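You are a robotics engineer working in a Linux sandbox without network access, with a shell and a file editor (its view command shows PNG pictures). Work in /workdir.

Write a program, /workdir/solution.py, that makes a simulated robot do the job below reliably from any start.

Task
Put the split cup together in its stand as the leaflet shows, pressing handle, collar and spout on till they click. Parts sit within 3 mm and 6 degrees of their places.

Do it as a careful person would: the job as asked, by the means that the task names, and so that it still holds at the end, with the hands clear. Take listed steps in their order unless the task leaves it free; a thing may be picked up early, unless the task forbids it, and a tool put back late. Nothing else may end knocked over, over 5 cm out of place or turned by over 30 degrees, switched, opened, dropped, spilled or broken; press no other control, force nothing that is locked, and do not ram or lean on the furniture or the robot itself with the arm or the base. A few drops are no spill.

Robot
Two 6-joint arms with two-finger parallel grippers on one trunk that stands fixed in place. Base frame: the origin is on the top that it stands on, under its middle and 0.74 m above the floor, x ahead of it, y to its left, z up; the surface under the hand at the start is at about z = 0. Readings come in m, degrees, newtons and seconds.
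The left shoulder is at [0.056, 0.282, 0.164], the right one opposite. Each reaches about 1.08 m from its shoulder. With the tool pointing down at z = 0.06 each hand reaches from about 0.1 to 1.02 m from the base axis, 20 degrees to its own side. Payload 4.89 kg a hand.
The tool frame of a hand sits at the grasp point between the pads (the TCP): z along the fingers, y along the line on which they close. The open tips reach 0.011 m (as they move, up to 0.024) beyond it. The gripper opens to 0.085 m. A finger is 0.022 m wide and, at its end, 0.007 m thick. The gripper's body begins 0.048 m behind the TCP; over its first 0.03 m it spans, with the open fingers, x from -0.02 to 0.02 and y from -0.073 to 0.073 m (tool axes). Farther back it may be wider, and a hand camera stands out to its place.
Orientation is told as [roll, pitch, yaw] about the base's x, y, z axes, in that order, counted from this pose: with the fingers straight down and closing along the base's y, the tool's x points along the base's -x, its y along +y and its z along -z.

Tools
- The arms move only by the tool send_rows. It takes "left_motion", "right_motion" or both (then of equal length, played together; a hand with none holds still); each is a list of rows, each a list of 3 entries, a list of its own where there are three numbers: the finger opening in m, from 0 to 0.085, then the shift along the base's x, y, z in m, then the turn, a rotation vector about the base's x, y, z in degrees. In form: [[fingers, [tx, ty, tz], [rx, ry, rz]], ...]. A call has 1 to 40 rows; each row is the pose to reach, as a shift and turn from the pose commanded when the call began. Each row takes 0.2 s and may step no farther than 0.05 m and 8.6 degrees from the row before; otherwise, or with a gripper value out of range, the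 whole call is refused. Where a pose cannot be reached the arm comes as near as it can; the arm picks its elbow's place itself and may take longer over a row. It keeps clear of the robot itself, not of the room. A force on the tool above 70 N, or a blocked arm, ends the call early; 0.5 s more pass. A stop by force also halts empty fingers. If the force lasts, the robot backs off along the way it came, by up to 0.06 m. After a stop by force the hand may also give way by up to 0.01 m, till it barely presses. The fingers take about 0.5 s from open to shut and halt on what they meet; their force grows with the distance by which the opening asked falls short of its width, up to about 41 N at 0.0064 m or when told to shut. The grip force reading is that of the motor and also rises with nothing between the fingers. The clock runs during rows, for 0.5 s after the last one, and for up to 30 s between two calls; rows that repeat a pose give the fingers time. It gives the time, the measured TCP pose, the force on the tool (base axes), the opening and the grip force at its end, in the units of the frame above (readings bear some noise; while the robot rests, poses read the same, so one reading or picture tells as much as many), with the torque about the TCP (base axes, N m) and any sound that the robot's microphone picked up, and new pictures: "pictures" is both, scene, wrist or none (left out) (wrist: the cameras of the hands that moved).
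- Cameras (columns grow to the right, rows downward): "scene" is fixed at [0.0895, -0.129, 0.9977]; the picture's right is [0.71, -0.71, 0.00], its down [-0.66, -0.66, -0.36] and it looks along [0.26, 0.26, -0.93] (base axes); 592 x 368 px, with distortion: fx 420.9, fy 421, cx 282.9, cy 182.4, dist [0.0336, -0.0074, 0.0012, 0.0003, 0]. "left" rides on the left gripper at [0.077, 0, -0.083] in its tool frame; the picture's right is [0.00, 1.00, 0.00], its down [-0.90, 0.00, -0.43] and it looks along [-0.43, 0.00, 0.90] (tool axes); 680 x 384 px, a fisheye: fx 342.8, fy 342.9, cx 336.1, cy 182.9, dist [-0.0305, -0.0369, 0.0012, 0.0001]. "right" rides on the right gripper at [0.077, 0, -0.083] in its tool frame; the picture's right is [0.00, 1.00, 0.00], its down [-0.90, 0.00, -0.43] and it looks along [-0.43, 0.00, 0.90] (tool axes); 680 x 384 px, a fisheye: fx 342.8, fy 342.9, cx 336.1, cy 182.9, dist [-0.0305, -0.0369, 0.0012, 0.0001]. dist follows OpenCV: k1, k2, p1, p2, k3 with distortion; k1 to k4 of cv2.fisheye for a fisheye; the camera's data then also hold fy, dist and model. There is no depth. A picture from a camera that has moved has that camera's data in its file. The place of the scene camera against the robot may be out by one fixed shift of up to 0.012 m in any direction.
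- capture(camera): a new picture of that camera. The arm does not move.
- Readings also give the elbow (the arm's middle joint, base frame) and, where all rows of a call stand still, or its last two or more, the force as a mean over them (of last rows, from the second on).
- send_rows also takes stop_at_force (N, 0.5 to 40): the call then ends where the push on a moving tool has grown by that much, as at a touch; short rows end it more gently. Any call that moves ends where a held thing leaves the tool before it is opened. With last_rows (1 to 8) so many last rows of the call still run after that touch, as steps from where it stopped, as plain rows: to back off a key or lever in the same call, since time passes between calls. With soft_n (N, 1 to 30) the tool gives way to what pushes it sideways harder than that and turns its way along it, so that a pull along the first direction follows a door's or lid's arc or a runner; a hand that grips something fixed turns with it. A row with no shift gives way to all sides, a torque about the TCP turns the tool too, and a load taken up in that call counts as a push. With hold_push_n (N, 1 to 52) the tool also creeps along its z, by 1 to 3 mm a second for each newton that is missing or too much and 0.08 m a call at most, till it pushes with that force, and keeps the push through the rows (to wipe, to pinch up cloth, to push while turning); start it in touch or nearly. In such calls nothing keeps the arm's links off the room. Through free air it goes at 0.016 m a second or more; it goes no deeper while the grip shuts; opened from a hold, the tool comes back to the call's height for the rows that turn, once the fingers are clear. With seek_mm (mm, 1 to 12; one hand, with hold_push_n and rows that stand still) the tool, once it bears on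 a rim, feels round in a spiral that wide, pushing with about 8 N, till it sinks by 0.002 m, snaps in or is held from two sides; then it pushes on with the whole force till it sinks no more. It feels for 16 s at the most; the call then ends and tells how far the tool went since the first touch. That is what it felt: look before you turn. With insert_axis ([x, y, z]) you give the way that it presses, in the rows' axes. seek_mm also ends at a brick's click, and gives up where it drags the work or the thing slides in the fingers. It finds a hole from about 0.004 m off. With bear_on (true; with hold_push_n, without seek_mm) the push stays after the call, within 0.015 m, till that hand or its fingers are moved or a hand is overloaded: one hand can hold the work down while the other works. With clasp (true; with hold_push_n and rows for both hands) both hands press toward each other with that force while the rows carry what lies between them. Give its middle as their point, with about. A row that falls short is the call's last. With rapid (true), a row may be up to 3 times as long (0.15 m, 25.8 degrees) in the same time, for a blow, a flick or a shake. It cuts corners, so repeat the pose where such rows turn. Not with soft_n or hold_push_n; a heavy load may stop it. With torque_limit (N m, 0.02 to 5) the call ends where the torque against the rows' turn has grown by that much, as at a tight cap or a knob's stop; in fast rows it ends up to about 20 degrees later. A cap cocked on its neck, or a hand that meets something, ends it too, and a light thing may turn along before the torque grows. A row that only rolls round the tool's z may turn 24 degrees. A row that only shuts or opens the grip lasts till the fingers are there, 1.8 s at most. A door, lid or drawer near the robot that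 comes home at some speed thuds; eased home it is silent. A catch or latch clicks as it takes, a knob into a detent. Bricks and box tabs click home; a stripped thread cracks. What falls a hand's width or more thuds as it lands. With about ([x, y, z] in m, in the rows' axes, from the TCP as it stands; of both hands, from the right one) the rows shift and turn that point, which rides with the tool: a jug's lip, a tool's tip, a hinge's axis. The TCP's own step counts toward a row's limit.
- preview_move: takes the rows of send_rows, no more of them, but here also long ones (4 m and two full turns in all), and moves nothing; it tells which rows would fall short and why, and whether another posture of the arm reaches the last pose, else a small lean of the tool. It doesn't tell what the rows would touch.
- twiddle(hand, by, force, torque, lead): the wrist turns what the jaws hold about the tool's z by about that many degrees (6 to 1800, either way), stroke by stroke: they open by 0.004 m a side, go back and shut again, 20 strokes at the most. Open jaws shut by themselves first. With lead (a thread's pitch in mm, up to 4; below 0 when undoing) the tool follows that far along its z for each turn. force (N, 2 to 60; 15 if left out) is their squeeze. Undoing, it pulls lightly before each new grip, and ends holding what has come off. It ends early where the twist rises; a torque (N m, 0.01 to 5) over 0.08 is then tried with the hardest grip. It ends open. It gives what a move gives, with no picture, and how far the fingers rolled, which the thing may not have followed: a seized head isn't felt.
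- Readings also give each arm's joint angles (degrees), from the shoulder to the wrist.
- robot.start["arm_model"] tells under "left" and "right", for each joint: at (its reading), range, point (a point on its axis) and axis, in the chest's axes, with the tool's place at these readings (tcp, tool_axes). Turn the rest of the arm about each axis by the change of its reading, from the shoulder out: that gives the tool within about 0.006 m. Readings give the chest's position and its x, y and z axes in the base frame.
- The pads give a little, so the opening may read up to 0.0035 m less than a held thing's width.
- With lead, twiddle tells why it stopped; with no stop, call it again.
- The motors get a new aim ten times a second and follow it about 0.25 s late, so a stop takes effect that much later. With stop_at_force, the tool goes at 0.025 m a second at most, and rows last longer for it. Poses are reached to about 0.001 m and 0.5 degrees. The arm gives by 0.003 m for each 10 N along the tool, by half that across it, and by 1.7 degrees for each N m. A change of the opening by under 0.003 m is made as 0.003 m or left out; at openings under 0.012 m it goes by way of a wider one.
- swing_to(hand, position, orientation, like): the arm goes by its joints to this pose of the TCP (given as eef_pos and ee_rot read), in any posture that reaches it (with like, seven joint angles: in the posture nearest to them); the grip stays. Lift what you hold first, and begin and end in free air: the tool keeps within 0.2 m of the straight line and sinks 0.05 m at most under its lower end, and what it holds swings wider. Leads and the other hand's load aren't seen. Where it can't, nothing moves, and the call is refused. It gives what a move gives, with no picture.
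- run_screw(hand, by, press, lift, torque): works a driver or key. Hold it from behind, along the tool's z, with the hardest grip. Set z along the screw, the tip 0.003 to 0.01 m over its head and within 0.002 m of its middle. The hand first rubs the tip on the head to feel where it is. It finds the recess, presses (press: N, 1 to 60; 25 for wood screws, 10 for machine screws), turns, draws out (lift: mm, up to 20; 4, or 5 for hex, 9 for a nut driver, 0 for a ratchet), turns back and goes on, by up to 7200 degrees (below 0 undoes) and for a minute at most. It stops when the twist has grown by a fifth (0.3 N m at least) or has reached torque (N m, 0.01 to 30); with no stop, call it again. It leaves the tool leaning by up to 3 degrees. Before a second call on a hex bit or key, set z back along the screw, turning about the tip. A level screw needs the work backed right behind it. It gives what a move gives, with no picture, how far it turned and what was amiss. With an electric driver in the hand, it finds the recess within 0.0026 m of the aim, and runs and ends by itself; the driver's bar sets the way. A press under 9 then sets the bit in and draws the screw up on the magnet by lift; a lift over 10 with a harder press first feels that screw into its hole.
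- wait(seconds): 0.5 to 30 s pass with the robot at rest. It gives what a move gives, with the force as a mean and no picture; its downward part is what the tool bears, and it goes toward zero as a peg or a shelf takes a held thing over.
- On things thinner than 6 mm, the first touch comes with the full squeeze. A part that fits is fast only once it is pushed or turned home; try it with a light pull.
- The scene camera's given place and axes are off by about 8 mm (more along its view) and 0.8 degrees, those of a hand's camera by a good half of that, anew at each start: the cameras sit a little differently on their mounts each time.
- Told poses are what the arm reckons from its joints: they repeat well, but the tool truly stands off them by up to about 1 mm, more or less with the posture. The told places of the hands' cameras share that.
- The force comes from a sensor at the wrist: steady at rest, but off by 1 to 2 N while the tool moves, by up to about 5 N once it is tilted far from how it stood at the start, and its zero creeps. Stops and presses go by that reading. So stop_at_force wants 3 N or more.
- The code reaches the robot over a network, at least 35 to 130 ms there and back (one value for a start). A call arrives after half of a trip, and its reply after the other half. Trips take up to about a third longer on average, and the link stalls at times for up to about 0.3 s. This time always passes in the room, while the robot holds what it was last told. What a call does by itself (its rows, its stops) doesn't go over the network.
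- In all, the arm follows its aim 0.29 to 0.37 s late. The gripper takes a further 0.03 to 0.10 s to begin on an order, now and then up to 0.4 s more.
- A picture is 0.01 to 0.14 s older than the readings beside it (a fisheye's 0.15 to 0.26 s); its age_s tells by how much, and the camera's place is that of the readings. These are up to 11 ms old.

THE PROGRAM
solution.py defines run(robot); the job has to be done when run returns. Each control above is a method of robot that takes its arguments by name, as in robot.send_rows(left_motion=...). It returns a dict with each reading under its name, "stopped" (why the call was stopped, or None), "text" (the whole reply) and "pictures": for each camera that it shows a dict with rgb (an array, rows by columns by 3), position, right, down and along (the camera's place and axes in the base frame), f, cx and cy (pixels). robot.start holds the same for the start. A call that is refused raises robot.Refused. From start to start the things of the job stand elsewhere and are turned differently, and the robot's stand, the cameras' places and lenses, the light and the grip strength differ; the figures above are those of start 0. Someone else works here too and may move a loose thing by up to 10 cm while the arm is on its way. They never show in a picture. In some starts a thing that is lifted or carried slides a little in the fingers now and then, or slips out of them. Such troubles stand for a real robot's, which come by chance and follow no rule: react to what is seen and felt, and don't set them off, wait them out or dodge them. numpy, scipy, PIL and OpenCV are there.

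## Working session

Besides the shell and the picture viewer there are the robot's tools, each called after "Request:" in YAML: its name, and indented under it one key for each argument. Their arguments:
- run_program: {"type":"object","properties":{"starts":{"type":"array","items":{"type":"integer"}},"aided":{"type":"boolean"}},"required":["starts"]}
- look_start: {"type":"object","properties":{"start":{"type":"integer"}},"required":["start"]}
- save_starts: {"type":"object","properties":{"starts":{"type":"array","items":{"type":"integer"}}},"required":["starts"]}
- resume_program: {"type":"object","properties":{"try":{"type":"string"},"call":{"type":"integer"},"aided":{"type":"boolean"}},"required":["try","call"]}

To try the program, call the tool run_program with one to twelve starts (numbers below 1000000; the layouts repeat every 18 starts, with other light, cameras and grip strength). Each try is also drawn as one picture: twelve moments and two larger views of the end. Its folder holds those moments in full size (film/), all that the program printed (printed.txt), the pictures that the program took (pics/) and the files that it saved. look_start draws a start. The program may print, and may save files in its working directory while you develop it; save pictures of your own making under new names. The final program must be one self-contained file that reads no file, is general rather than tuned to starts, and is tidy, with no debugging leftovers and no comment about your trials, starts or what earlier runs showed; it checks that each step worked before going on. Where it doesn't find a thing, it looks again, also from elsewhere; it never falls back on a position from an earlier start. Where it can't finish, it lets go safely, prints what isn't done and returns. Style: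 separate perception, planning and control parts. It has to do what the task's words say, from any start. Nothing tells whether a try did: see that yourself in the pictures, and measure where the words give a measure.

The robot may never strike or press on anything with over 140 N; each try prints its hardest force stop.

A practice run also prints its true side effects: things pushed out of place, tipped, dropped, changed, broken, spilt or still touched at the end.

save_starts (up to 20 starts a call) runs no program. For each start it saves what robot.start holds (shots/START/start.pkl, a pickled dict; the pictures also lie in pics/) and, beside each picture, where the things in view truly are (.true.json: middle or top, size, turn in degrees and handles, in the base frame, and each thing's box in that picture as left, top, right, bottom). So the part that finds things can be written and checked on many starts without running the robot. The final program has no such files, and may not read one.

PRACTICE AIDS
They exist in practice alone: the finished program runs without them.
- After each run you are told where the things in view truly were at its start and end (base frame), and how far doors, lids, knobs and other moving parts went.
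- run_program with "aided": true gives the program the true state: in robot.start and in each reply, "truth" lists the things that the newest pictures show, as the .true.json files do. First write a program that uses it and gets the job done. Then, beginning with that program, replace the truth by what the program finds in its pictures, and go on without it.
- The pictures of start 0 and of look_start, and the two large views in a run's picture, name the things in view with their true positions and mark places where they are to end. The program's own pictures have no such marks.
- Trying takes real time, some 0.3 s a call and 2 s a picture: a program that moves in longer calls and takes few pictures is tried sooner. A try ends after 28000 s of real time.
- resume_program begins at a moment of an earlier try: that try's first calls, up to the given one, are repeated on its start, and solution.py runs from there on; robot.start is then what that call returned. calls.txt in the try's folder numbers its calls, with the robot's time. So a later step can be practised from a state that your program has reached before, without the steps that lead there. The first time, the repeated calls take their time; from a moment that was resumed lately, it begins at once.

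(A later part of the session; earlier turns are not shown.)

```bash
cd /workdir && ls -la src dev && cat src/00_head.py src/10_shapes.py
```

```text
dev:
total 15152
drwxr-xr-x 4 agent agent    4096 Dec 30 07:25 .
drwxr-xr-x 8 agent agent    4096 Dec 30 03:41 ..
-rw-r--r-- 1 agent agent    2570 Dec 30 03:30 ba.py
-rw-r--r-- 1 agent agent    2064 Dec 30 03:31 base.py
-rw-r--r-- 1 agent agent     339 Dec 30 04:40 build.py
-rw-r--r-- 1 agent agent    1402 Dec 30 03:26 cam.py
-rw-r--r-- 1 agent agent     862 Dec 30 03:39 d1.py
-rw-r--r-- 1 agent agent    3144 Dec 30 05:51 d10.py
-rw-r--r-- 1 agent agent    3243 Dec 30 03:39 d2.py
-rw-r--r-- 1 agent agent     849 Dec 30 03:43 d3.py
-rw-r--r-- 1 agent agent     741 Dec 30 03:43 d4.py
-rw-r--r-- 1 agent agent     892 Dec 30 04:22 d5.py
-rw-r--r-- 1 agent agent    1097 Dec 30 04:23 d6.py
-rw-r--r-- 1 agent agent    1120 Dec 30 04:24 d7.py
-rw-r--r-- 1 agent agent    1653 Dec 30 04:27 d8.py
-rw-r--r-- 1 agent agent     768 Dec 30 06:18 d9.py
-rw-r--r-- 1 agent agent 1162678 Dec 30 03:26 leaf0.png
-rw-r--r-- 1 agent agent 1073803 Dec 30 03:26 leaf1.png
-rw-r--r-- 1 agent agent 1131514 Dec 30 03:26 leaf2.png
-rw-r--r-- 1 agent agent 1133599 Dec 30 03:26 leaf3.png
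-rw-r--r-- 1 agent agent    6633 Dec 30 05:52 lib.py
-rw-r--r-- 1 agent agent    1672 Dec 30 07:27 m.py
-rw-r--r-- 1 agent agent    1697 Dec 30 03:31 meas.py
-rw-r--r-- 1 agent agent     824 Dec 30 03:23 mont.py
-rw-r--r-- 1 agent agent     176 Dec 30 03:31 mount_left.npy
-rw-r--r-- 1 agent agent    1598 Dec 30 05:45 photo.py
-rwxr-xr-x 1 agent agent     245 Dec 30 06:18 s.sh
-rw-r--r-- 1 agent agent 3002624 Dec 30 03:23 s0.png
-rw-r--r-- 1 agent agent 3015225 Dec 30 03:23 s1.png
-rw-r--r-- 1 agent agent 2115924 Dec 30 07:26 sheet.png
-rw-r--r-- 1 agent agent    1006 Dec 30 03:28 sheet.py
-rw-r--r-- 1 agent agent 2731841 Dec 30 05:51 sheet2.png
drwxr-xr-x 2 agent agent    4096 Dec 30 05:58 src_010
drwxr-xr-x 2 agent agent    4096 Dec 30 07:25 src_014
-rw-r--r-- 1 agent agent    1321 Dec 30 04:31 t1.py
-rw-r--r-- 1 agent agent     886 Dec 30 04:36 t2.py
-rw-r--r-- 1 agent agent    1848 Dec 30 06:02 t3.py
-rw-r--r-- 1 agent agent    6371 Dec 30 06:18 tail.py

src:
total 124
drwxr-xr-x 2 agent agent  4096 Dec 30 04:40 .
drwxr-xr-x 8 agent agent  4096 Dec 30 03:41 ..
-rw-r--r-- 1 agent agent  9352 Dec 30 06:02 00_head.py
-rw-r--r-- 1 agent agent  6207 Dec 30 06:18 10_shapes.py
-rw-r--r-- 1 agent agent 13887 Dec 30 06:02 20_vision.py
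-rw-r--r-- 1 agent agent  9963 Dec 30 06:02 30_search.py
-rw-r--r-- 1 agent agent  5392 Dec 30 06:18 40_scene.py
-rw-r--r-- 1 agent agent  5478 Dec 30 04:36 50_arm.py
-rw-r--r-- 1 agent agent  5904 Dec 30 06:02 55_grasps.py
-rw-r--r-- 1 agent agent 13775 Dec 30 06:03 60_planner.py
-rw-r--r-- 1 agent agent  6160 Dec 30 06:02 70_control.py
-rw-r--r-- 1 agent agent 17537 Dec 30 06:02 80_job.py
import contextlib
import functools
import itertools
from collections import Counter, defaultdict
from dataclasses import dataclass, replace

import cv2
import numpy as np
from scipy.linalg import block_diag
from scipy.spatial import ConvexHull
from scipy.spatial.distance import cdist
from scipy.spatial.transform import Rotation

MM = 1e-3
DEG = np.pi / 180
X, Y, Z = np.eye(3)


# ======================================================================================
# Geometry: poses are 4 x 4 matrices, lengths are in m and angles in degrees
# ======================================================================================

def unit(v):
    v = np.asarray(v, float)
    return v / np.maximum(np.linalg.norm(v, axis=-1, keepdims=True), 1e-12)


def pose_of(position=(0, 0, 0), axes=None):
    pose = np.eye(4)
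    pose[:3, 3] = position
    if axes is not None:
        pose[:3, :3] = axes
    return pose


def shift(x=0.0, y=0.0, z=0.0):
    return pose_of((x, y, z))


def turn(axis, angle):
    return pose_of(axes=Rotation.from_rotvec(unit(axis) * angle * DEG).as_matrix())


def inverse(pose):
    return pose_of(-pose[:3, :3].T @ pose[:3, 3], pose[:3, :3].T)


def carry(pose, points):
    return np.asarray(points, float) @ pose[:3, :3].T + pose[:3, 3]


def moved(pose, by):
    """The pose shifted in base axes."""
    return pose_of(by) @ pose


def twist_pose(twist):
    return pose_of(twist[3:], Rotation.from_rotvec(twist[:3]).as_matrix())


def pose_twist(pose):
    return np.r_[Rotation.from_matrix(pose[:3, :3]).as_rotvec(), pose[:3, 3]]


def apart(a, b):
    """Distance and angle between two poses."""
    twist = pose_twist(inverse(a) @ b)
    return np.linalg.norm(twist[3:]), np.linalg.norm(twist[:3]) / DEG


def angle_between(a, b):
    return np.arccos(np.clip(unit(a) @ unit(b), -1, 1)) / DEG


def heading(v):
    return np.arctan2(v[1], v[0]) / DEG


def wrap(angle):
    return (angle + 180) % 360 - 180


def between(a, b, part):
    """The pose that lies this part of the way from a to b."""
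    spin = Rotation.from_matrix(b[:3, :3] @ a[:3, :3].T).as_rotvec()
    return pose_of(a[:3, 3] + part * (b[:3, 3] - a[:3, 3]),
                   Rotation.from_rotvec(spin * part).as_matrix() @ a[:3, :3])


def box(x0, x1, y0, y1, z0, z1):
    """Corners of a box given in mm."""
    return np.array(list(itertools.product((x0, x1), (y0, y1), (z0, z1)))) * MM


def rounded_box(x0, x1, y0, y1, z0, z1, radius):
    core = box(x0 + radius, x1 - radius, y0 + radius, y1 - radius, z0 + radius, z1 - radius)
    sides = np.sign(core - core.mean(0))
    arc = [np.roll([np.cos(a), np.sin(a), 0], k) for k in range(3) for a in np.arange(3) * np.pi / 6]
    return (core[:, None] + sides[:, None] * np.array(arc) * radius * MM).reshape(-1, 3)


def drum(radius, z0, z1, sides=48):
    """Corners of an upright cylinder given in mm."""
    a = np.arange(sides) * 2 * np.pi / sides
    radius = radius * 2 / (1 + np.cos(np.pi / sides))
    return np.array([[radius * np.cos(t), radius * np.sin(t), z] for z in (z0, z1) for t in a]) * MM


class Hull:
    """A convex solid, with points sampled along its edges."""

    def __init__(self, corners, spacing=2.5 * MM):
        self.corners = corners
        planes = ConvexHull(corners).equations
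        on = np.abs(corners @ planes[:, :3].T + planes[:, 3]) < 1e-7
        on, first = np.unique(on, axis=1, return_index=True)
        self.normals, self.offsets = planes[first, :3], planes[first, 3]
        i, j = np.nonzero(np.triu(on.astype(int) @ on.T >= 2, 1))
        spans = corners[j] - corners[i]
        counts = (np.linalg.norm(spans, axis=1) / spacing + 0.27).astype(int)
        edge = np.repeat(np.arange(len(i)), counts)
        rank = np.arange(len(edge)) - (np.cumsum(counts) - counts)[edge]
        self.points = corners[i][edge] + spans[edge] * ((rank + 1) / (counts[edge] + 1))[:, None]
        self.tangents = unit(spans)[edge]
        self.faces = self.normals[np.argsort(~(on[i] & on[j]), axis=1)[:, :2]][edge]
        self.sharp = np.sum(self.faces[:, 0] * self.faces[:, 1], 1) < 0.8

    def span(self, eye, rays):
        """Where rays enter and leave the solid, and through which faces."""
        slope = rays @ self.normals.T
        slope[np.abs(slope) < 1e-9] = 1e-9
        t = -(self.normals @ eye + self.offsets) / slope
        enter, leave = np.where(slope < 0, t, -np.inf), np.where(slope > 0, t, np.inf)
        return enter.max(1), leave.min(1), self.normals[enter.argmax(1)], self.normals[leave.argmin(1)]

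    def distance(self, points):
        """About how far points lie outside; below zero inside."""
        nearest, first = points, None
        for _ in range(3):
            beyond = nearest @ self.normals.T + self.offsets
            face, most = beyond.argmax(1), beyond.max(1)
            nearest = nearest - np.maximum(most, 0)[:, None] * self.normals[face]
            first = most if first is None else first
        return np.where(first > 0, np.linalg.norm(points - nearest, axis=1), first)


class Solid:
    """A convex solid of one colour, less a convex hollow. Only traced solids are fitted to pictures."""

    def __init__(self, corners, colour, hollow=None, traced=True):
        self.hull, self.colour, self.traced = Hull(corners), colour, traced
        self.hollow = None if hollow is None else Hull(hollow)
        self.middle = corners.mean(0)
        self.reach = np.linalg.norm(corners - self.middle, axis=1).max()
        self.low, self.high = corners.min(0), corners.max(0)
        if hollow is not None:
            outer, inner = (np.column_stack([h.normals, h.offsets]) for h in (self.hull, self.hollow))
            self.walls = inner[np.abs(inner[:, None] - outer).max(2).min(1) > 1e-6]

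    def distance(self, points):
        distance = self.hull.distance(points)
        if self.hollow is None:
            return distance
        return np.maximum(distance, -(points @ self.walls[:, :3].T + self.walls[:, 3]).max(1))

    def cast(self, eye, rays):
        """Depth and surface normal where rays first meet the solid."""
        enter, leave, face, _ = self.hull.span(eye, rays)
        if self.hollow is not None:
            opens, closes, _, wall = self.hollow.span(eye, rays)
            inside = (opens < enter + 1e-6) & (closes > enter)
            enter = np.where(inside, closes, enter)
            face[inside] = -wall[inside]
        return np.where((enter < leave - 1e-6) & (enter > 0), enter, np.inf), face


class Shape:
    """A rigid part made of solids; the first gives it its colour."""

    def __init__(self, *solids):
        self.solids = solids
        self.corners = np.vstack([s.hull.corners for s in solids])
        self.low, self.high = self.corners.min(0), self.corners.max(0)
        self.middle, self.colour = (self.low + self.high) / 2, solids[0].colour
        self.radius = np.linalg.norm(self.corners - self.middle, axis=1).max()
        self.balls = np.array([s.middle for s in solids]), np.array([s.reach for s in solids])
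        hulls = [h for s in solids if s.traced for h in (s.hull, s.hollow) if h is not None]
        self.points, self.tangents, self.faces, self.sharp = (
            np.concatenate([getattr(h, key) for h in hulls]) if hulls else None
            for key in ("points", "tangents", "faces", "sharp"))

    def skin(self):
        """Points spread over the edges, at most one in each 3 mm cell."""
        points = np.vstack([self.corners, *[h.points for s in self.solids for h in (s.hull, s.hollow) if h is not None]])
        return points[np.unique(np.round(points / (3 * MM)), axis=0, return_index=True)[1]]

    def flesh(self):
        """Points spread through the traced solids, more of them in the larger ones."""
        random, points = np.random.default_rng(0), []
        for solid in (s for s in self.solids if s.traced):
            inner = random.uniform(solid.low, solid.high, (2000, 3))
            points.append(inner[solid.distance(inner) < -0.9 * MM][:int(solid.reach / (0.5 * MM))])
        return random.permutation(np.vstack(points))

    def edges_from(self, eye):
        """Indices of the edge points that can show as a crease or an outline from there."""
        facing = np.einsum("nfk,nk->nf", self.faces, self.points - eye) < 0
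        return np.flatnonzero(self.sharp | (facing[:, 0] != facing[:, 1]))

    def solids_along(self, eye, rays):
        """The solids that some rays may meet, each with the indices of those rays."""
        offsets = self.balls[0] - eye
        near = (np.sum(offsets ** 2, 1) - self.balls[1] ** 2)[:, None] < (offsets @ rays.T) ** 2
        return [(self.solids[k], np.flatnonzero(near[k])) for k in np.flatnonzero(near.any(1))]

    def clearance(self, points, radii, horizon):
        """The least distance from balls at these points, if it is under the horizon."""
        near = np.maximum(self.low - points, points - self.high).max(1) < radii + horizon
        points, radii, least = points[near], radii[near], horizon
        for solid in self.solids if len(points) else ():
            near = np.maximum(solid.low - points, points - solid.high).max(1) < radii + least
            if near.any():
                least = min(least, (solid.distance(points[near]) - radii[near]).min())
        return least


# ======================================================================================
# The kit and the gripper. Each part's frame has z up as it is when assembled; the x of
# stand and cup points to the handle. Numbers are in mm.
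# ======================================================================================

def spun(corners, angle):
    return carry(turn(Z, angle), corners)


def trough(back, tip, floor):
    """The spout's tapered, rising channel, by its half widths and its floor's height at the back."""
    return np.array([[x, side * half, z + rise] for x, half, rise in ((14.5, back, 0), (-33.4, tip, 4.1))
                     for side in (-1, 1) for z in (floor, 65.5)]) * MM


def ribs():
    return [Solid(spun(box(inner, np.sqrt(41.5 ** 2 - y ** 2), y - 1, y + 1, 3, 77), angle), "white", traced=False)
            for groove, inner in ((0, 33.5), (13, 30.5), (-13, 30.5), (26, 22), (-26, 22))
            for y in (groove - 3.1, groove + 3.1) for angle in (0, 180)]


def divider(length, colour):
    return Shape(Solid(box(-length / 2, length / 2, -1.5, 1.5, 0, 75), colour))


SHAPES = {
    "stand": Shape(
        Solid(rounded_box(-80, 80, -65, 65, -14, 0, 4), "grey"),
        *[Solid(spun(box(44, 52, -13, 13, 0, 20), a), "grey", traced=False) for a in (45, 135, 225, 315)],
        *[Solid(box(48, 66, y - 2.5, y + 2.5, 0, 14), "teal") for y in (-6, 6)]),
    "cup": Shape(
        Solid(drum(43.2, 0, 80), "white", drum(40, 3, 80)),
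        Solid(box(48, 64, -10, 10, 32, 60), "white", box(50.3, 61.9, -8, 8, 35, 60)),
        Solid(box(-64, -48, -8, 8, 32, 60), "white", box(-61.9, -50.3, -6, 6, 35, 60)),
        *[Solid(spun(box(42, 48, -4, 4, 32, 60), a), "white", traced=False) for a in (0, 180)],
        Solid(box(43, 63, -3, 3, 0.5, 32), "teal"),
        *ribs()),
    "long divider": divider(78, "pink"),
    "medium divider": divider(73, "lime"),
    "short divider": divider(56, "orange"),
    "handle": Shape(
        Solid(rounded_box(-11, 52, -9, 9, 24, 34, 2.2), "teal"),
        Solid(rounded_box(37.2, 51.7, -8.6, 8.6, -21.7, 26, 3.5), "teal"),
        Solid(box(-4.6, 4.6, -6.4, 6.4, 0.3, 24), "teal")),
    "collar": Shape(
        Solid(drum(47.9, 8, 16), "teal", drum(34.6, 8, 16)),
        Solid(drum(47.9, 0, 8), "teal", drum(45, 0, 8))),
    "spout": Shape(
        Solid(trough(19, 9, 52.5), "teal", trough(16, 6, 55.5)),
        Solid(box(-7, 7, -7.7, 7.7, 24, 52), "teal"),
        Solid(box(-4.5, 4.5, -4.5, 4.5, 0, 24), "teal")),
    "lid": Shape(
        Solid(drum(39.1, 7, 10), "white"),
        Solid(drum(34, 0, 7), "white", traced=False),
        Solid(drum(8.8, 10, 24.4, 20), "grey"),
        Solid(drum(11.7, 24.4, 31.5, 24), "grey")),
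}

BOARD_THICKNESS, STAND_HEIGHT = 9 * MM, 14 * MM
RACKS = ((200, -59), (200, 31), (200, 121), (330, -14), (330, 76))

# The board with its holders, in the frame of the stand that is fixed on it.
SHAPES["board"] = Shape(
    Solid(box(-440, 440, -140, 200, -23, -14), "wood", traced=False),
    *[Solid(box(x - 16, x + 16, y - 7, y + 7, -14, 6), "wood", box(x - 16, x + 16, y - 2.2, y + 2.2, -14, 6), False)
      for x, y in RACKS],
    Solid(box(-309, -291, 96, 114, -14, 42), "wood", box(-305.5, -294.5, 99.5, 110.5, 18, 42), False),
    Solid(box(-330, -310, -61, -39, -14, 42), "wood", traced=False),
    Solid(drum(38, -14, -6, 24) + [0, 140 * MM, 0], "wood", drum(35, -14, -6, 24) + [0, 140 * MM, 0], False))

# What bounds the working space round the board: the table, the leaflet and two walls.
SHAPES["room"] = Shape(*[Solid(corners, "room", traced=False) for corners in (
    box(-900, 900, -600, 600, -60, -23),
    np.array([[x, y, z] for x in (-300, 300) for y, z in ((198, -23), (335, 252), (430, 252), (430, -23))]) * MM,
    box(-900, 900, 425, 500, -23, 1200),
    box(630, 700, -400, 500, -23, 1200))])


def resting(kind, down, period=360, level=BOARD_THICKNESS):
    """The part's pose at rest with this direction of its own downward, and the turn after which it looks the same."""
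    pose = pose_of(axes=Rotation.align_vectors([-Z], [unit(down)])[0].as_matrix())
    return shift(z=level - carry(pose, SHAPES[kind].corners)[:, 2].min()) @ pose, period


RESTS = {
    "stand": [resting("stand", -Z)],
    "cup": [resting("cup", -Z)],
    **{kind: [resting(kind, -Z, 180), resting(kind, Y, 180)]
       for kind in ("long divider", "medium divider", "short divider")},
    "handle": [resting("handle", Y), resting("handle", -Y)],
    "collar": [resting("collar", -Z, 1)],
    "spout": [resting("spout", -Z, level=41 * MM)],
    "lid": [resting("lid", -Z, 1)],
}


def fingertip(gap):
    """How far the tips reach beyond the TCP at this opening."""
    return np.sqrt(0.0575 ** 2 - (gap / 2 - 0.0057) ** 2) - 0.033


@functools.lru_cache(maxsize=None)
def gripper_at(millimetres):
    h, tip = millimetres / 2, fingertip(millimetres * MM) / MM
    swing = np.arctan2(37, 44) - np.arcsin((h - 5.7) / 57.5) - 0.12
    crank_y, crank_z = 30.6 + 31.7 * np.cos(swing), -83.5 + 31.7 * np.sin(swing)
    links = (
        [(11, h, tip), (11, h + 7.5, tip), (11, h + 7.5, tip - 38), (11, h, tip - 38)],
        [(7.5, h + 7, tip - 5), (7.5, h + 13, tip - 6), (13.5, h + 31, tip - 45), (13.5, h + 28, tip - 55),
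         (13.5, h + 2, tip - 49), (13.5, h + 2, tip - 39)],
        [(19.5, h + 2, tip - 43), (19.5, h + 8, tip - 38.5), (19.5, h + 13, tip - 45), (19.5, 19, -82), (19.5, 7, -80)],
        [(14, h + 19, tip - 52), (14, h + 31, tip - 46), (14, crank_y + 7, crank_z + 2), (14, crank_y + 3, crank_z - 7),
         (14, 30, -90), (14, crank_y - 6, crank_z)])
    pieces = [np.array(link) * MM * [1, side, 1] for link in links for side in (-1, 1)]
    pieces = [np.vstack([piece, piece * [-1, 1, 1]]) for piece in pieces]
    pieces += [box(-15, 15, -25, 25, -105, -48), box(-15, 15, -43, 43, -105, -70), drum(38, -160, -103, 12),
               box(-57, -30, -18, 18, -121, -82), box(62, 99, -14, 14, -116, -81), box(36, 66, -6, 6, -127, -103)]
    return Shape(*[Solid(corners, "black", traced=False) for corners in pieces])


def gripper_shape(gap):
    """The gripper with its camera, in its tool frame."""
    return gripper_at(int(np.clip(round(gap / MM), 0, 85)))
```

```bash
cd /workdir && cat src/20_vision.py src/30_search.py
```

```text
# ======================================================================================
# Perception, part 1: pictures, and fitting the parts' edges to them
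# ======================================================================================

WOOD = np.exp([0.15, 0.0, -0.28])
NEUTRAL = ("white", "grey")


def ramp(value, low, high):
    return np.clip((value - low) / (high - low), 0, 1)


def likeness(rgb, colour):
    """How well white-balanced pixels match a colour of the kit, from 0 to 1."""
    r, g, b = np.moveaxis(np.log(np.maximum(rgb, 0) + 6), -1, 0)
    red, blue = r - g, b - g
    if colour == "teal":
        return ramp(-red, 0.10, 0.28) * ramp(blue, -0.40, -0.22) * ramp(-blue, -0.36, -0.24)
    if colour == "pink":
        return ramp(red, 0.25, 0.45) * ramp(blue + 0.35 * red, -0.05, 0.12)
    if colour == "lime":
        return ramp(-blue - 2.2 * np.abs(red), 0.2, 0.45)
    if colour == "orange":
        return ramp(red, 0.35, 0.5) * ramp(-blue, 0.18, 0.3)
    if colour not in NEUTRAL:
        return np.ones_like(red)
    neutral = ramp(blue - red, -0.36, -0.20) * ramp(red, -0.30, -0.16) * ramp(-red, -0.35, -0.2)
    if colour == "white":
        return neutral * ramp(g, np.log(45), np.log(75))
    return neutral * ramp(-g, -np.log(210), -np.log(170))


class Unknown:
    """A pose under estimation, with a prior; it is fixed while it has no spread."""

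    def __init__(self, pose=None):
        self.pose = np.eye(4) if pose is None else pose.copy()
        self.prior = self.stiffness = None
        self.doubt = np.zeros(6)

    def expect(self, spread, frame=None, prior=None):
        """Sets the prior, by default the present pose. The spread is in degrees and mm, about the frame or its own axes."""
        self.prior, self.stiffness = (self.pose if prior is None else prior).copy(), None
        if spread is not None:
            local = np.eye(4) if frame is None else inverse(frame) @ self.pose
            axes = local[:3, :3]
            adjoint = np.block([[axes, np.zeros((3, 3))], [np.cross(local[:3, 3], axes.T).T, axes]])
            scaled = adjoint / (np.asarray(spread, float) * np.repeat([DEG, MM], 3))[:, None]
            self.stiffness = scaled.T @ scaled
        return self


class Body(Unknown):
    """A shape in the base frame or, while a hand holds it, in that hand's tool frame."""

    def __init__(self, kind, pose, hand=None, shape=None):
        super().__init__(pose)
        self.kind, self.hand, self.shape = kind, hand, shape or SHAPES[kind]
        self.support = self.evidence = 0.0
        self.views, self.seat = [], None

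    @property
    def middle(self):
        return carry(self.pose, self.shape.middle)

    def seen_in(self, view):
        return self.pose if self.hand is None else view.tools[self.hand] @ self.pose

    def expect_resting(self, tilt, yaw, across, height, prior=None):
        return self.expect((tilt, tilt, yaw, across, across, height), pose_of(self.middle), prior)


class Camera(Unknown):
    """A hand's camera: its pose in the tool frame, its lens and its colour cast."""

    def __init__(self, picture, hand, tool):
        u, _, vt = np.linalg.svd(np.column_stack([picture[k] for k in ("right", "down", "along")]))
        super().__init__(inverse(tool) @ pose_of(picture["position"], u @ vt))
        self.hand, self.gain = hand, np.ones(3)
        self.focal = np.array([picture["f"], picture["fy"]])
        self.centre = np.array([picture["cx"], picture["cy"]])
        self.dist = np.asarray(picture["dist"], float)
        self.size = np.array(np.shape(picture["rgb"])[1::-1])

    def balance(self, rgb):
        """Sets the colour gains from a picture that mostly shows the wooden board."""
        logs = np.log(rgb[rgb.min(2) > 50] + 6.0)
        self.gain = WOOD / np.exp(np.median(logs - logs[:, 1:2], axis=0))

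    def bend(self, theta):
        return theta * np.polyval(np.r_[self.dist[::-1], 1], theta ** 2)

    def pixels(self, points):
        off = np.maximum(np.hypot(points[..., 0], points[..., 1]), 1e-9)
        bent = self.bend(np.minimum(np.arctan2(off, points[..., 2]), 1.25))
        return self.centre + self.focal * points[..., :2] * (bent / off)[..., None]

    def rays(self, pixels):
        flat = (np.asarray(pixels, float) - self.centre) / self.focal
        bent = np.maximum(np.linalg.norm(flat, axis=-1), 1e-9)
        table = np.linspace(0, 1.25, 400)
        theta = np.interp(bent, self.bend(table), table)
        return np.concatenate([flat * (np.sin(theta) / bent)[..., None], np.cos(theta)[..., None]], -1)


def cast(eye, rays, placed):
    """Depth, normal, colour and index of what the rays meet first among pairs of shape and pose."""
    depth, normal = np.full(len(rays), 9.0), np.zeros((len(rays), 3))
    colour, owner = np.full(len(rays), "", "U6"), np.full(len(rays), -1)
    for index, (shape, pose) in enumerate(placed):
        local_eye, local_rays = carry(inverse(pose), eye), rays @ pose[:3, :3]
        for solid, near in shape.solids_along(local_eye, local_rays):
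            d, n = solid.cast(local_eye, local_rays[near])
            first = d < depth[near]
            hit = near[first]
            depth[hit], normal[hit], colour[hit], owner[hit] = d[first], n[first] @ pose[:3, :3].T, solid.colour, index
    return depth, normal, colour, owner


class View:
    """A hand camera's picture, with where both grippers were. The sway is the error in that arm's told pose."""

    def __init__(self, camera, rgb, tools, gaps):
        self.camera, self.tools, self.sway = camera, tools, Unknown()
        self.rgb = (rgb * camera.gain).astype(np.float32)
        bright = (cv2.blur(self.rgb.max(2), (5, 5)) > 6).astype(np.uint8)
        self.lit = cv2.erode(bright, np.ones((7, 7), np.uint8), borderValue=0)
        self.grippers = [Body("gripper", np.eye(4), hand, gripper_shape(gaps[hand])) for hand in tools]

    @property
    def pose(self):
        return self.tools[self.camera.hand] @ self.camera.pose @ self.sway.pose

    @property
    def eye(self):
        return self.pose[:3, 3]

    def pixels(self, points):
        return self.camera.pixels(carry(inverse(self.pose), points))

    def rays(self, pixels):
        return self.camera.rays(pixels) @ self.pose[:3, :3].T

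    def on_level(self, rays, height):
        return self.eye + rays * ((height - self.eye[2]) / np.minimum(rays[..., 2], -1e-3))[..., None]

    def cast(self, rays, bodies):
        return cast(self.eye, rays, [(body.shape, body.seen_in(self)) for body in bodies])


def sample(image, pixels, smooth=cv2.INTER_LINEAR):
    """The image's values at an array of pixels with two leading axes."""
    pixels = pixels.astype(np.float32)
    return cv2.remap(image, pixels[..., 0], pixels[..., 1], smooth)


@dataclass
class Edges:
    """Edge points of a body that show in a view, and where the picture has them."""
    view: View
    body: Body
    index: np.ndarray
    pixels: np.ndarray
    across: np.ndarray
    colours: np.ndarray
    brighter: np.ndarray
    found: np.ndarray = None
    weight: np.ndarray = None

    def local(self):
        return carry(inverse(self.view.pose) @ self.body.seen_in(self.view), self.body.shape.points[self.index])

    def misfit(self):
        return np.sum((self.view.camera.pixels(self.local()) - self.found) * self.across, 1)

    def confirmed(self):
        return (self.weight > 0.12) & (np.abs(self.misfit()) < 1.1)


def visible_edges(view, body, bodies):
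    """Keeps the edge points that nothing hides and whose two sides differ in colour, slope or depth."""
    pose, eye = body.seen_in(view), view.eye
    index = body.shape.edges_from(carry(inverse(pose), eye))
    points, tangents = carry(pose, body.shape.points[index]), body.shape.tangents[index] @ pose[:3, :3].T
    pixels = view.pixels(points)
    sideways = np.cross(tangents, unit(points - eye))
    keep = (sample(view.lit, pixels[None], cv2.INTER_NEAREST)[0] > 0) & (np.linalg.norm(sideways, axis=1) > 0.15)
    index, points, tangents, pixels, sideways = (a[keep] for a in (index, points, tangents, pixels, unit(sideways)))
    if not len(index):
        return None
    distance = np.linalg.norm(points - eye, axis=1)
    step = sideways * (distance * 0.8 / view.camera.focal[0])[:, None]
    scene = [body] + [b for b in bodies if b is not body]
    depth, normal, colour, owner = (a.reshape(3, len(points), *a.shape[1:]) for a in
                                    view.cast(unit(np.vstack([points - step, points + step, points]) - eye), scene))
    unhidden = depth[2] > distance - 1.2 * MM
    depth, normal, colour, owner = depth[:2], normal[:2], colour[:2], owner[:2]
    hands = view.cast(unit(np.vstack([points - 3 * step, points + 3 * step]) - eye), view.grippers)[0].reshape(2, -1)
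    level = np.abs(depth - distance) < 10 * MM
    differs = (colour[0] != colour[1]) | (np.sum(normal[0] * normal[1], 1) < 0.75) | ~level.all(0)
    keep = (unhidden & differs & ((owner == 0) & level).any(0) & (depth > distance - 10 * MM).all(0)
            & (hands > distance + 10 * MM).all(0))
    if not keep.any():
        return None
    along = unit(view.pixels(points + tangents * 0.1 * MM) - pixels)
    across = along[:, ::-1] * [1, -1]
    across *= np.sign(np.sum(across * (view.pixels(points + step) - pixels), 1))[:, None]
    brighter = np.where(colour[0] == colour[1], normal[1, :, 2] - normal[0, :, 2], 0)
    return Edges(view, body, index[keep], pixels[keep], across[keep], colour[:, keep], brighter[keep])


def search_edges(edges, reach):
    """Looks across each edge point for the step in the picture that suits the colours on its two sides."""
    steps = np.arange(-reach - 3, reach + 3.1, 0.5)
    line = edges.pixels[:, None] + steps[:, None] * edges.across[:, None]
    along = (edges.across[:, ::-1] * [1, -1])[:, None]
    profile = np.mean([sample(edges.view.rgb, line + k * along, cv2.INTER_CUBIC) for k in (-1, 0, 1)], 0)
    change = profile[:, 8:-4] - profile[:, 4:-8]
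    sides, steps = np.stack([profile[:, 2:-10], profile[:, 10:-2]]), steps[6:-6]
    size = np.linalg.norm(change, axis=2)
    contrast = size / (np.linalg.norm(sides.mean(0), axis=2) + 40)
    suits = np.ones_like(size)
    for colour in set(edges.colours.ravel()) - {"", "wood"}:
        match = likeness(sides, colour)
        has = (edges.colours == colour)[..., None]
        suits *= np.where(has, 0.1 + 0.9 * match, 1).prod(0)
        suits *= np.where(has[::-1] & ~has, 1 - (0.4 if colour in NEUTRAL else 0.8) * match, 1).prod(0)
    suits *= np.where(change.sum(2) * edges.brighter[:, None] < -0.5 * size, 0.3, 1)
    peak = np.zeros_like(size, bool)
    peak[:, 1:-1] = (size[:, 1:-1] >= size[:, :-2]) & (size[:, 1:-1] > size[:, 2:])
    quality = peak * suits * contrast / (contrast + 0.12) * ramp(contrast, 0.02, 0.06)
    best = np.clip((quality * np.exp(-0.5 * (steps / reach) ** 2)).argmax(1), 1, len(steps) - 2)
    row = np.arange(len(best))
    low, top, high = size[row, best - 1], size[row, best], size[row, best + 1]
    offset = steps[best] + 0.25 * np.clip((high - low) / np.maximum(2 * top - low - high, 1e-6), -1, 1)
    edges.found = edges.pixels + offset[:, None] * edges.across
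    edges.weight = quality[row, best]
    return edges


def adjust(traces, unknowns, tolerance):
    """One robust Gauss-Newton step on all unknown poses."""
    place = {id(u): slice(6 * k, 6 * k + 6) for k, u in enumerate(unknowns)}
    normal = block_diag(*[u.stiffness for u in unknowns])
    pull = -normal @ np.concatenate([pose_twist(inverse(u.prior) @ u.pose) for u in unknowns])
    for edges in traces:
        view, body, local = edges.view, edges.body, edges.local()
        misfits = np.sum((view.camera.pixels(local + 1e-6 * np.eye(4, 3)[:, None]) - edges.found) * edges.across, 2)
        misfit, slope = misfits[3], (misfits[:3] - misfits[3]).T / 1e-6
        body_slope = slope @ (inverse(view.pose) @ body.seen_in(view))[:3, :3]
        by_camera = -np.hstack([np.cross(local, slope), slope])
        by_body = np.hstack([np.cross(body.shape.points[edges.index], body_slope), body_slope])
        jacobian = np.zeros((len(local), len(pull)))
        for unknown, block in ((body, by_body), (view.camera, by_camera), (view.sway, by_camera)):
            if id(unknown) in place:
                jacobian[:, place[id(unknown)]] = block
        weight = edges.weight / (1 + (misfit / tolerance) ** 2) ** 2 / max(tolerance, 1.0) ** 2
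        normal += jacobian.T @ (jacobian * weight[:, None])
        pull -= jacobian.T @ (weight * misfit)
    covariance = np.linalg.inv(normal)
    step = covariance @ pull
    for unknown in unknowns:
        unknown.pose = unknown.pose @ twist_pose(step[place[id(unknown)]])
        unknown.doubt = np.sqrt(np.diag(covariance))[place[id(unknown)]]


SWAY = (0.06, 0.06, 0.06, 0.4, 0.4, 0.4)
COARSE, FINE, SETTLED = (14, 10, 7, 5, 3, 2, 2), (7, 5, 3, 2, 2), (3, 2, 2)


def fit(views, bodies, others=(), reaches=FINE, loose=()):
    """Fits the bodies, and the loose cameras or sways, to the pictures. The other bodies only hide things.

    Each body is left with its evidence (edge points confirmed) and support (their share of those expected).
    """
    unknowns = [u for u in (*bodies, *loose) if u.stiffness is not None]
    traces = []
    for reach in reaches:
        traces = [visible_edges(view, body, [*bodies, *others]) for view in views for body in bodies]
        traces = [search_edges(edges, reach) for edges in traces if edges is not None]
        for tolerance in (reach, reach / 2, reach / 2.5) if unknowns else ():
            adjust(traces, unknowns, tolerance)
    for body in bodies:
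        confirmed = [edges.confirmed() for edges in traces if edges.body is body]
        body.evidence = sum(c.sum() for c in confirmed)
        body.support = body.evidence / max(sum(len(c) for c in confirmed), 1)
    return traces


# ======================================================================================
# Perception, part 2: finding a part anywhere in the pictures
# ======================================================================================

def hue_of(colour):
    return "neutral" if colour in NEUTRAL else colour


def covered(view, solids_and_poses):
    """A mask of the pixels that these solids cover, hollows included."""
    mask = np.zeros(view.lit.shape, np.uint8)
    for solid, pose in solids_and_poses:
        local = carry(inverse(view.pose) @ pose, np.vstack([solid.hull.corners, solid.hull.points]))
        local = local[local[:, 2] > 10 * MM]
        if len(local) > 2:
            cv2.fillConvexPoly(mask, cv2.convexHull(np.round(view.camera.pixels(local)).astype(np.int32)), 1)
    return cv2.dilate(mask, np.ones((3, 3), np.uint8)) > 0


def unexplained(view, colour, known, inside):
    """Where the picture has this colour within the working area, less the grippers and the known things."""
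    solids = [(solid, body.seen_in(view)) for body in (*known, *view.grippers) for solid in body.shape.solids
              if hue_of(solid.colour) in (hue_of(colour), "black")]
    height, width = view.lit.shape
    coarse = np.stack(np.meshgrid(np.arange(2, width, 4), np.arange(2, height, 4)), -1)
    rays = view.rays(coarse)
    area = inside(view.on_level(rays, 0.01)) | inside(view.on_level(rays, 0.1))
    area = cv2.resize(area.astype(np.uint8), (width, height), interpolation=cv2.INTER_NEAREST)
    match = likeness(cv2.GaussianBlur(view.rgb, (0, 0), 0.8), colour)
    return (match * area * view.lit * ~covered(view, solids)).astype(np.float32)


def seeds(view, match, shape, most=5):
    """Rays to the densest patches of a colour map, at the size that the shape would have."""
    size = view.camera.focal[0] * shape.radius / view.eye[2]
    dense = cv2.GaussianBlur(cv2.medianBlur(match, 3), (0, 0), 0.5 * size)
    rays = []
    while len(rays) < most and dense.max() > 0.04:
        spot = cv2.minMaxLoc(dense)[3]
        rays.append(view.rays(spot))
        cv2.circle(dense, spot, int(1.5 * size), 0, -1)
    return rays


class Window:
    """A small pinhole picture of a colour map round a spot, in which a shape's outline is slid about."""
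    CELLS = 22

    def __init__(self, view, match, spot, shape, known):
        self.view, self.shape, self.spot = view, shape, spot
        ray, cell = unit(spot - view.eye), 1.2 * shape.radius / np.linalg.norm(spot - view.eye) / self.CELLS
        right = unit(np.cross(ray, view.pose[:3, 1]))
        u, v = np.meshgrid(*2 * [np.arange(-2 * self.CELLS, 2 * self.CELLS + 1) * cell])
        rays = unit(ray + u[..., None] * right + v[..., None] * np.cross(ray, right))
        self.match = sample(match, view.pixels(view.eye + rays))
        self.rays = rays[self.CELLS:-self.CELLS, self.CELLS:-self.CELLS]
        self.open_to = view.cast(self.rays.reshape(-1, 3), known)[0] + 15 * MM

    def slide(self, attitude):
        """The best score of the outline in this attitude, and the ray on which it is reached."""
        placed = [(self.shape, centred(self.shape, attitude, self.spot))]
        depth, _, colour, _ = cast(self.view.eye, self.rays.reshape(-1, 3), placed)
        whole, inner = (mask.reshape(self.rays.shape[:2]).astype(np.float32)
                        for mask in (colour == self.shape.colour, (colour == self.shape.colour) & (depth < self.open_to)))
        rim = cv2.dilate(whole, np.ones((7, 7), np.uint8)) - whole
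        scores = cv2.matchTemplate(self.match, (inner - rim) / max(inner.sum(), 1), cv2.TM_CCORR)
        _, score, _, (column, row) = cv2.minMaxLoc(scores)
        return score * inner.sum() ** 0.15 / self.CELLS ** 0.3, self.rays[row, column]


def centred(shape, attitude, spot):
    """The shape's pose in this attitude with its middle on the spot."""
    return moved(attitude, spot - carry(attitude, shape.middle))


def resting_guesses(view, kind, known, inside):
    """Scored rough poses of a part at rest, from how well its outline covers the picture's patches of its colour."""
    shape = SHAPES[kind]
    match = unexplained(view, shape.colour, known, inside)
    for ray, (rest, period) in itertools.product(seeds(view, match, shape), RESTS[kind]):
        attitudes, height = [turn(Z, yaw) @ rest for yaw in range(0, period, 15)], carry(rest, shape.middle)[2]
        window = Window(view, match, view.on_level(ray, height), shape, [])
        score, nearer = max(map(window.slide, attitudes[::2]), key=lambda slid: slid[0])
        if score > 0.2:
            slid = list(map(Window(view, match, view.on_level(nearer, height), shape, []).slide, attitudes))
            for k, (score, best) in enumerate(slid):
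                if score >= max(0.3, slid[k - 1][0], slid[(k + 1) % len(slid)][0]):
                    yield score, centred(shape, attitudes[k], view.on_level(best, height))


def crossing(views, rays):
    """Where two rays come nearest to each other, and by how much they miss."""
    lengths = np.linalg.lstsq(np.column_stack([rays[0], -rays[1]]), views[1].eye - views[0].eye, rcond=None)[0]
    ends = [view.eye + length * ray for view, length, ray in zip(views, lengths, rays)]
    return np.mean(ends, 0), np.linalg.norm(ends[0] - ends[1])


def tumbled_guesses(views, kind, known, inside):
    """Scored rough poses of a part that may lie anyhow, from two pictures."""
    shape, count = SHAPES[kind], 110
    attitudes = [turn(Z, 137.5 * k) @ turn(Y, np.arccos(1 - (2 * k + 1) / count) / DEG) @ turn(Z, spin)
                 for k in range(count) for spin in range(0, RESTS[kind][0][1], 20)]
    matches = [unexplained(view, shape.colour, known, inside) for view in views]
    for rays in itertools.product(*[seeds(view, match, shape, 3) for view, match in zip(views, matches)]):
        spot, miss = crossing(views, rays)
        if miss < 0.6 * shape.radius and -0.02 < spot[2] < 0.18:
            for some in (attitudes[::7], attitudes):
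                windows, found = [Window(view, match, spot, shape, known) for view, match in zip(views, matches)], []
                for attitude in some:
                    scores, best = zip(*[window.slide(attitude) for window in windows])
                    middle, miss = crossing(views, best)
                    found.append((np.mean(scores) - miss / shape.radius, middle, attitude))
                score, spot, _ = max(found, key=lambda guess: guess[0])
                if score < 0.15:
                    break
            else:
                yield from ((score, centred(shape, attitude, middle)) for score, middle, attitude in found if score > 0.15)


def agreement(views, body, others):
    """For each colour of the body that is in sight, how well the pictures have it there."""
    matches = defaultdict(list)
    for view in views:
        points = carry(body.seen_in(view), body.shape.flesh)
        pixels = view.pixels(points)[None]
        _, _, colour, owner = view.cast(unit(points - view.eye), [body, *others, *view.grippers])
        seen = (owner == 0) & (sample(view.lit, pixels, cv2.INTER_NEAREST)[0] > 0)
        for name in set(colour[seen]):
            matches[name].extend(likeness(sample(view.rgb, pixels)[0, seen & (colour == name)], name))
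    return {name: np.mean(values) for name, values in matches.items() if len(values) >= 8}


def shows(view, body, others):
    return agreement([view], body, others).get(body.shape.colour, 0) > 0.5


def merit(views, body, others):
    """How well a fitted body's edges and colours agree with the pictures."""
    return body.support * body.evidence ** 0.25 * (1 + min(agreement(views, body, others).values(), default=0))


def same_place(a, b, shape):
    return np.linalg.norm(carry(a, shape.corners) - carry(b, shape.corners), axis=1).max() < 0.3 * shape.radius


def search(kind, views, known, inside, tumbled=False):
    """The part of this kind that the pictures bear out best, or None. The first picture that shows one decides."""
    shape = SHAPES[kind]
    tries, spread = (30, (12, 12, 8, 8)) if tumbled else (6, (6, 10, 10, 4))
    for first in [views[:2]] if tumbled else [[view] for view in views]:
        guesses = tumbled_guesses(first, kind, known, inside) if tumbled else resting_guesses(*first, kind, known, inside)
        tried, fitted = [], []
        for _, pose in sorted(guesses, key=lambda guess: -guess[0]):
            if len(tried) < tries and not any(same_place(pose, other, shape) for other in tried):
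                tried.append(pose)
                body = Body(kind, pose).expect_resting(*spread)
                fit(first, [body], known, COARSE)
                if body.support > 0.35 and len(views) > 1:
                    fit(views, [body], known, FINE)
                if body.support > 0.45 and body.evidence > 30 and inside(body.middle):
                    fitted.append(body)
        if fitted:
            return max(fitted, key=lambda body: merit(views, body, known))
    return None


def calibrate(views, stand, inside):
    """Fits the stand and the cameras' mounts to pictures from several sides."""
    cameras = list({id(view.camera): view.camera for view in views}.values())
    traces = []
    for view in views:
        alone = search("stand", [view], [], inside)
        if alone is not None and np.all(np.array(apart(alone.pose, stand.pose)) < (0.04, 10)):
            traces += [replace(edges, body=stand) for edges in fit([view], [alone], reaches=(2,))]
    stand.pose = pose_of([*stand.pose[:2, 3], BOARD_THICKNESS + STAND_HEIGHT]) @ turn(Z, heading(stand.pose[:3, 0]))
    stand.expect_resting(0.1, 5, 20, 0.5)
    for camera in cameras:
        camera.expect((0.4, 0.4, 0.4, 3, 3, 3))
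    for tolerance in (40, 20, 10, 5, 3):
        adjust(traces, [stand, *cameras], tolerance)
    used = [edges.view for edges in traces]
    fit(used, [stand], reaches=SETTLED, loose=cameras + [view.sway.expect(SWAY) for view in used])
```

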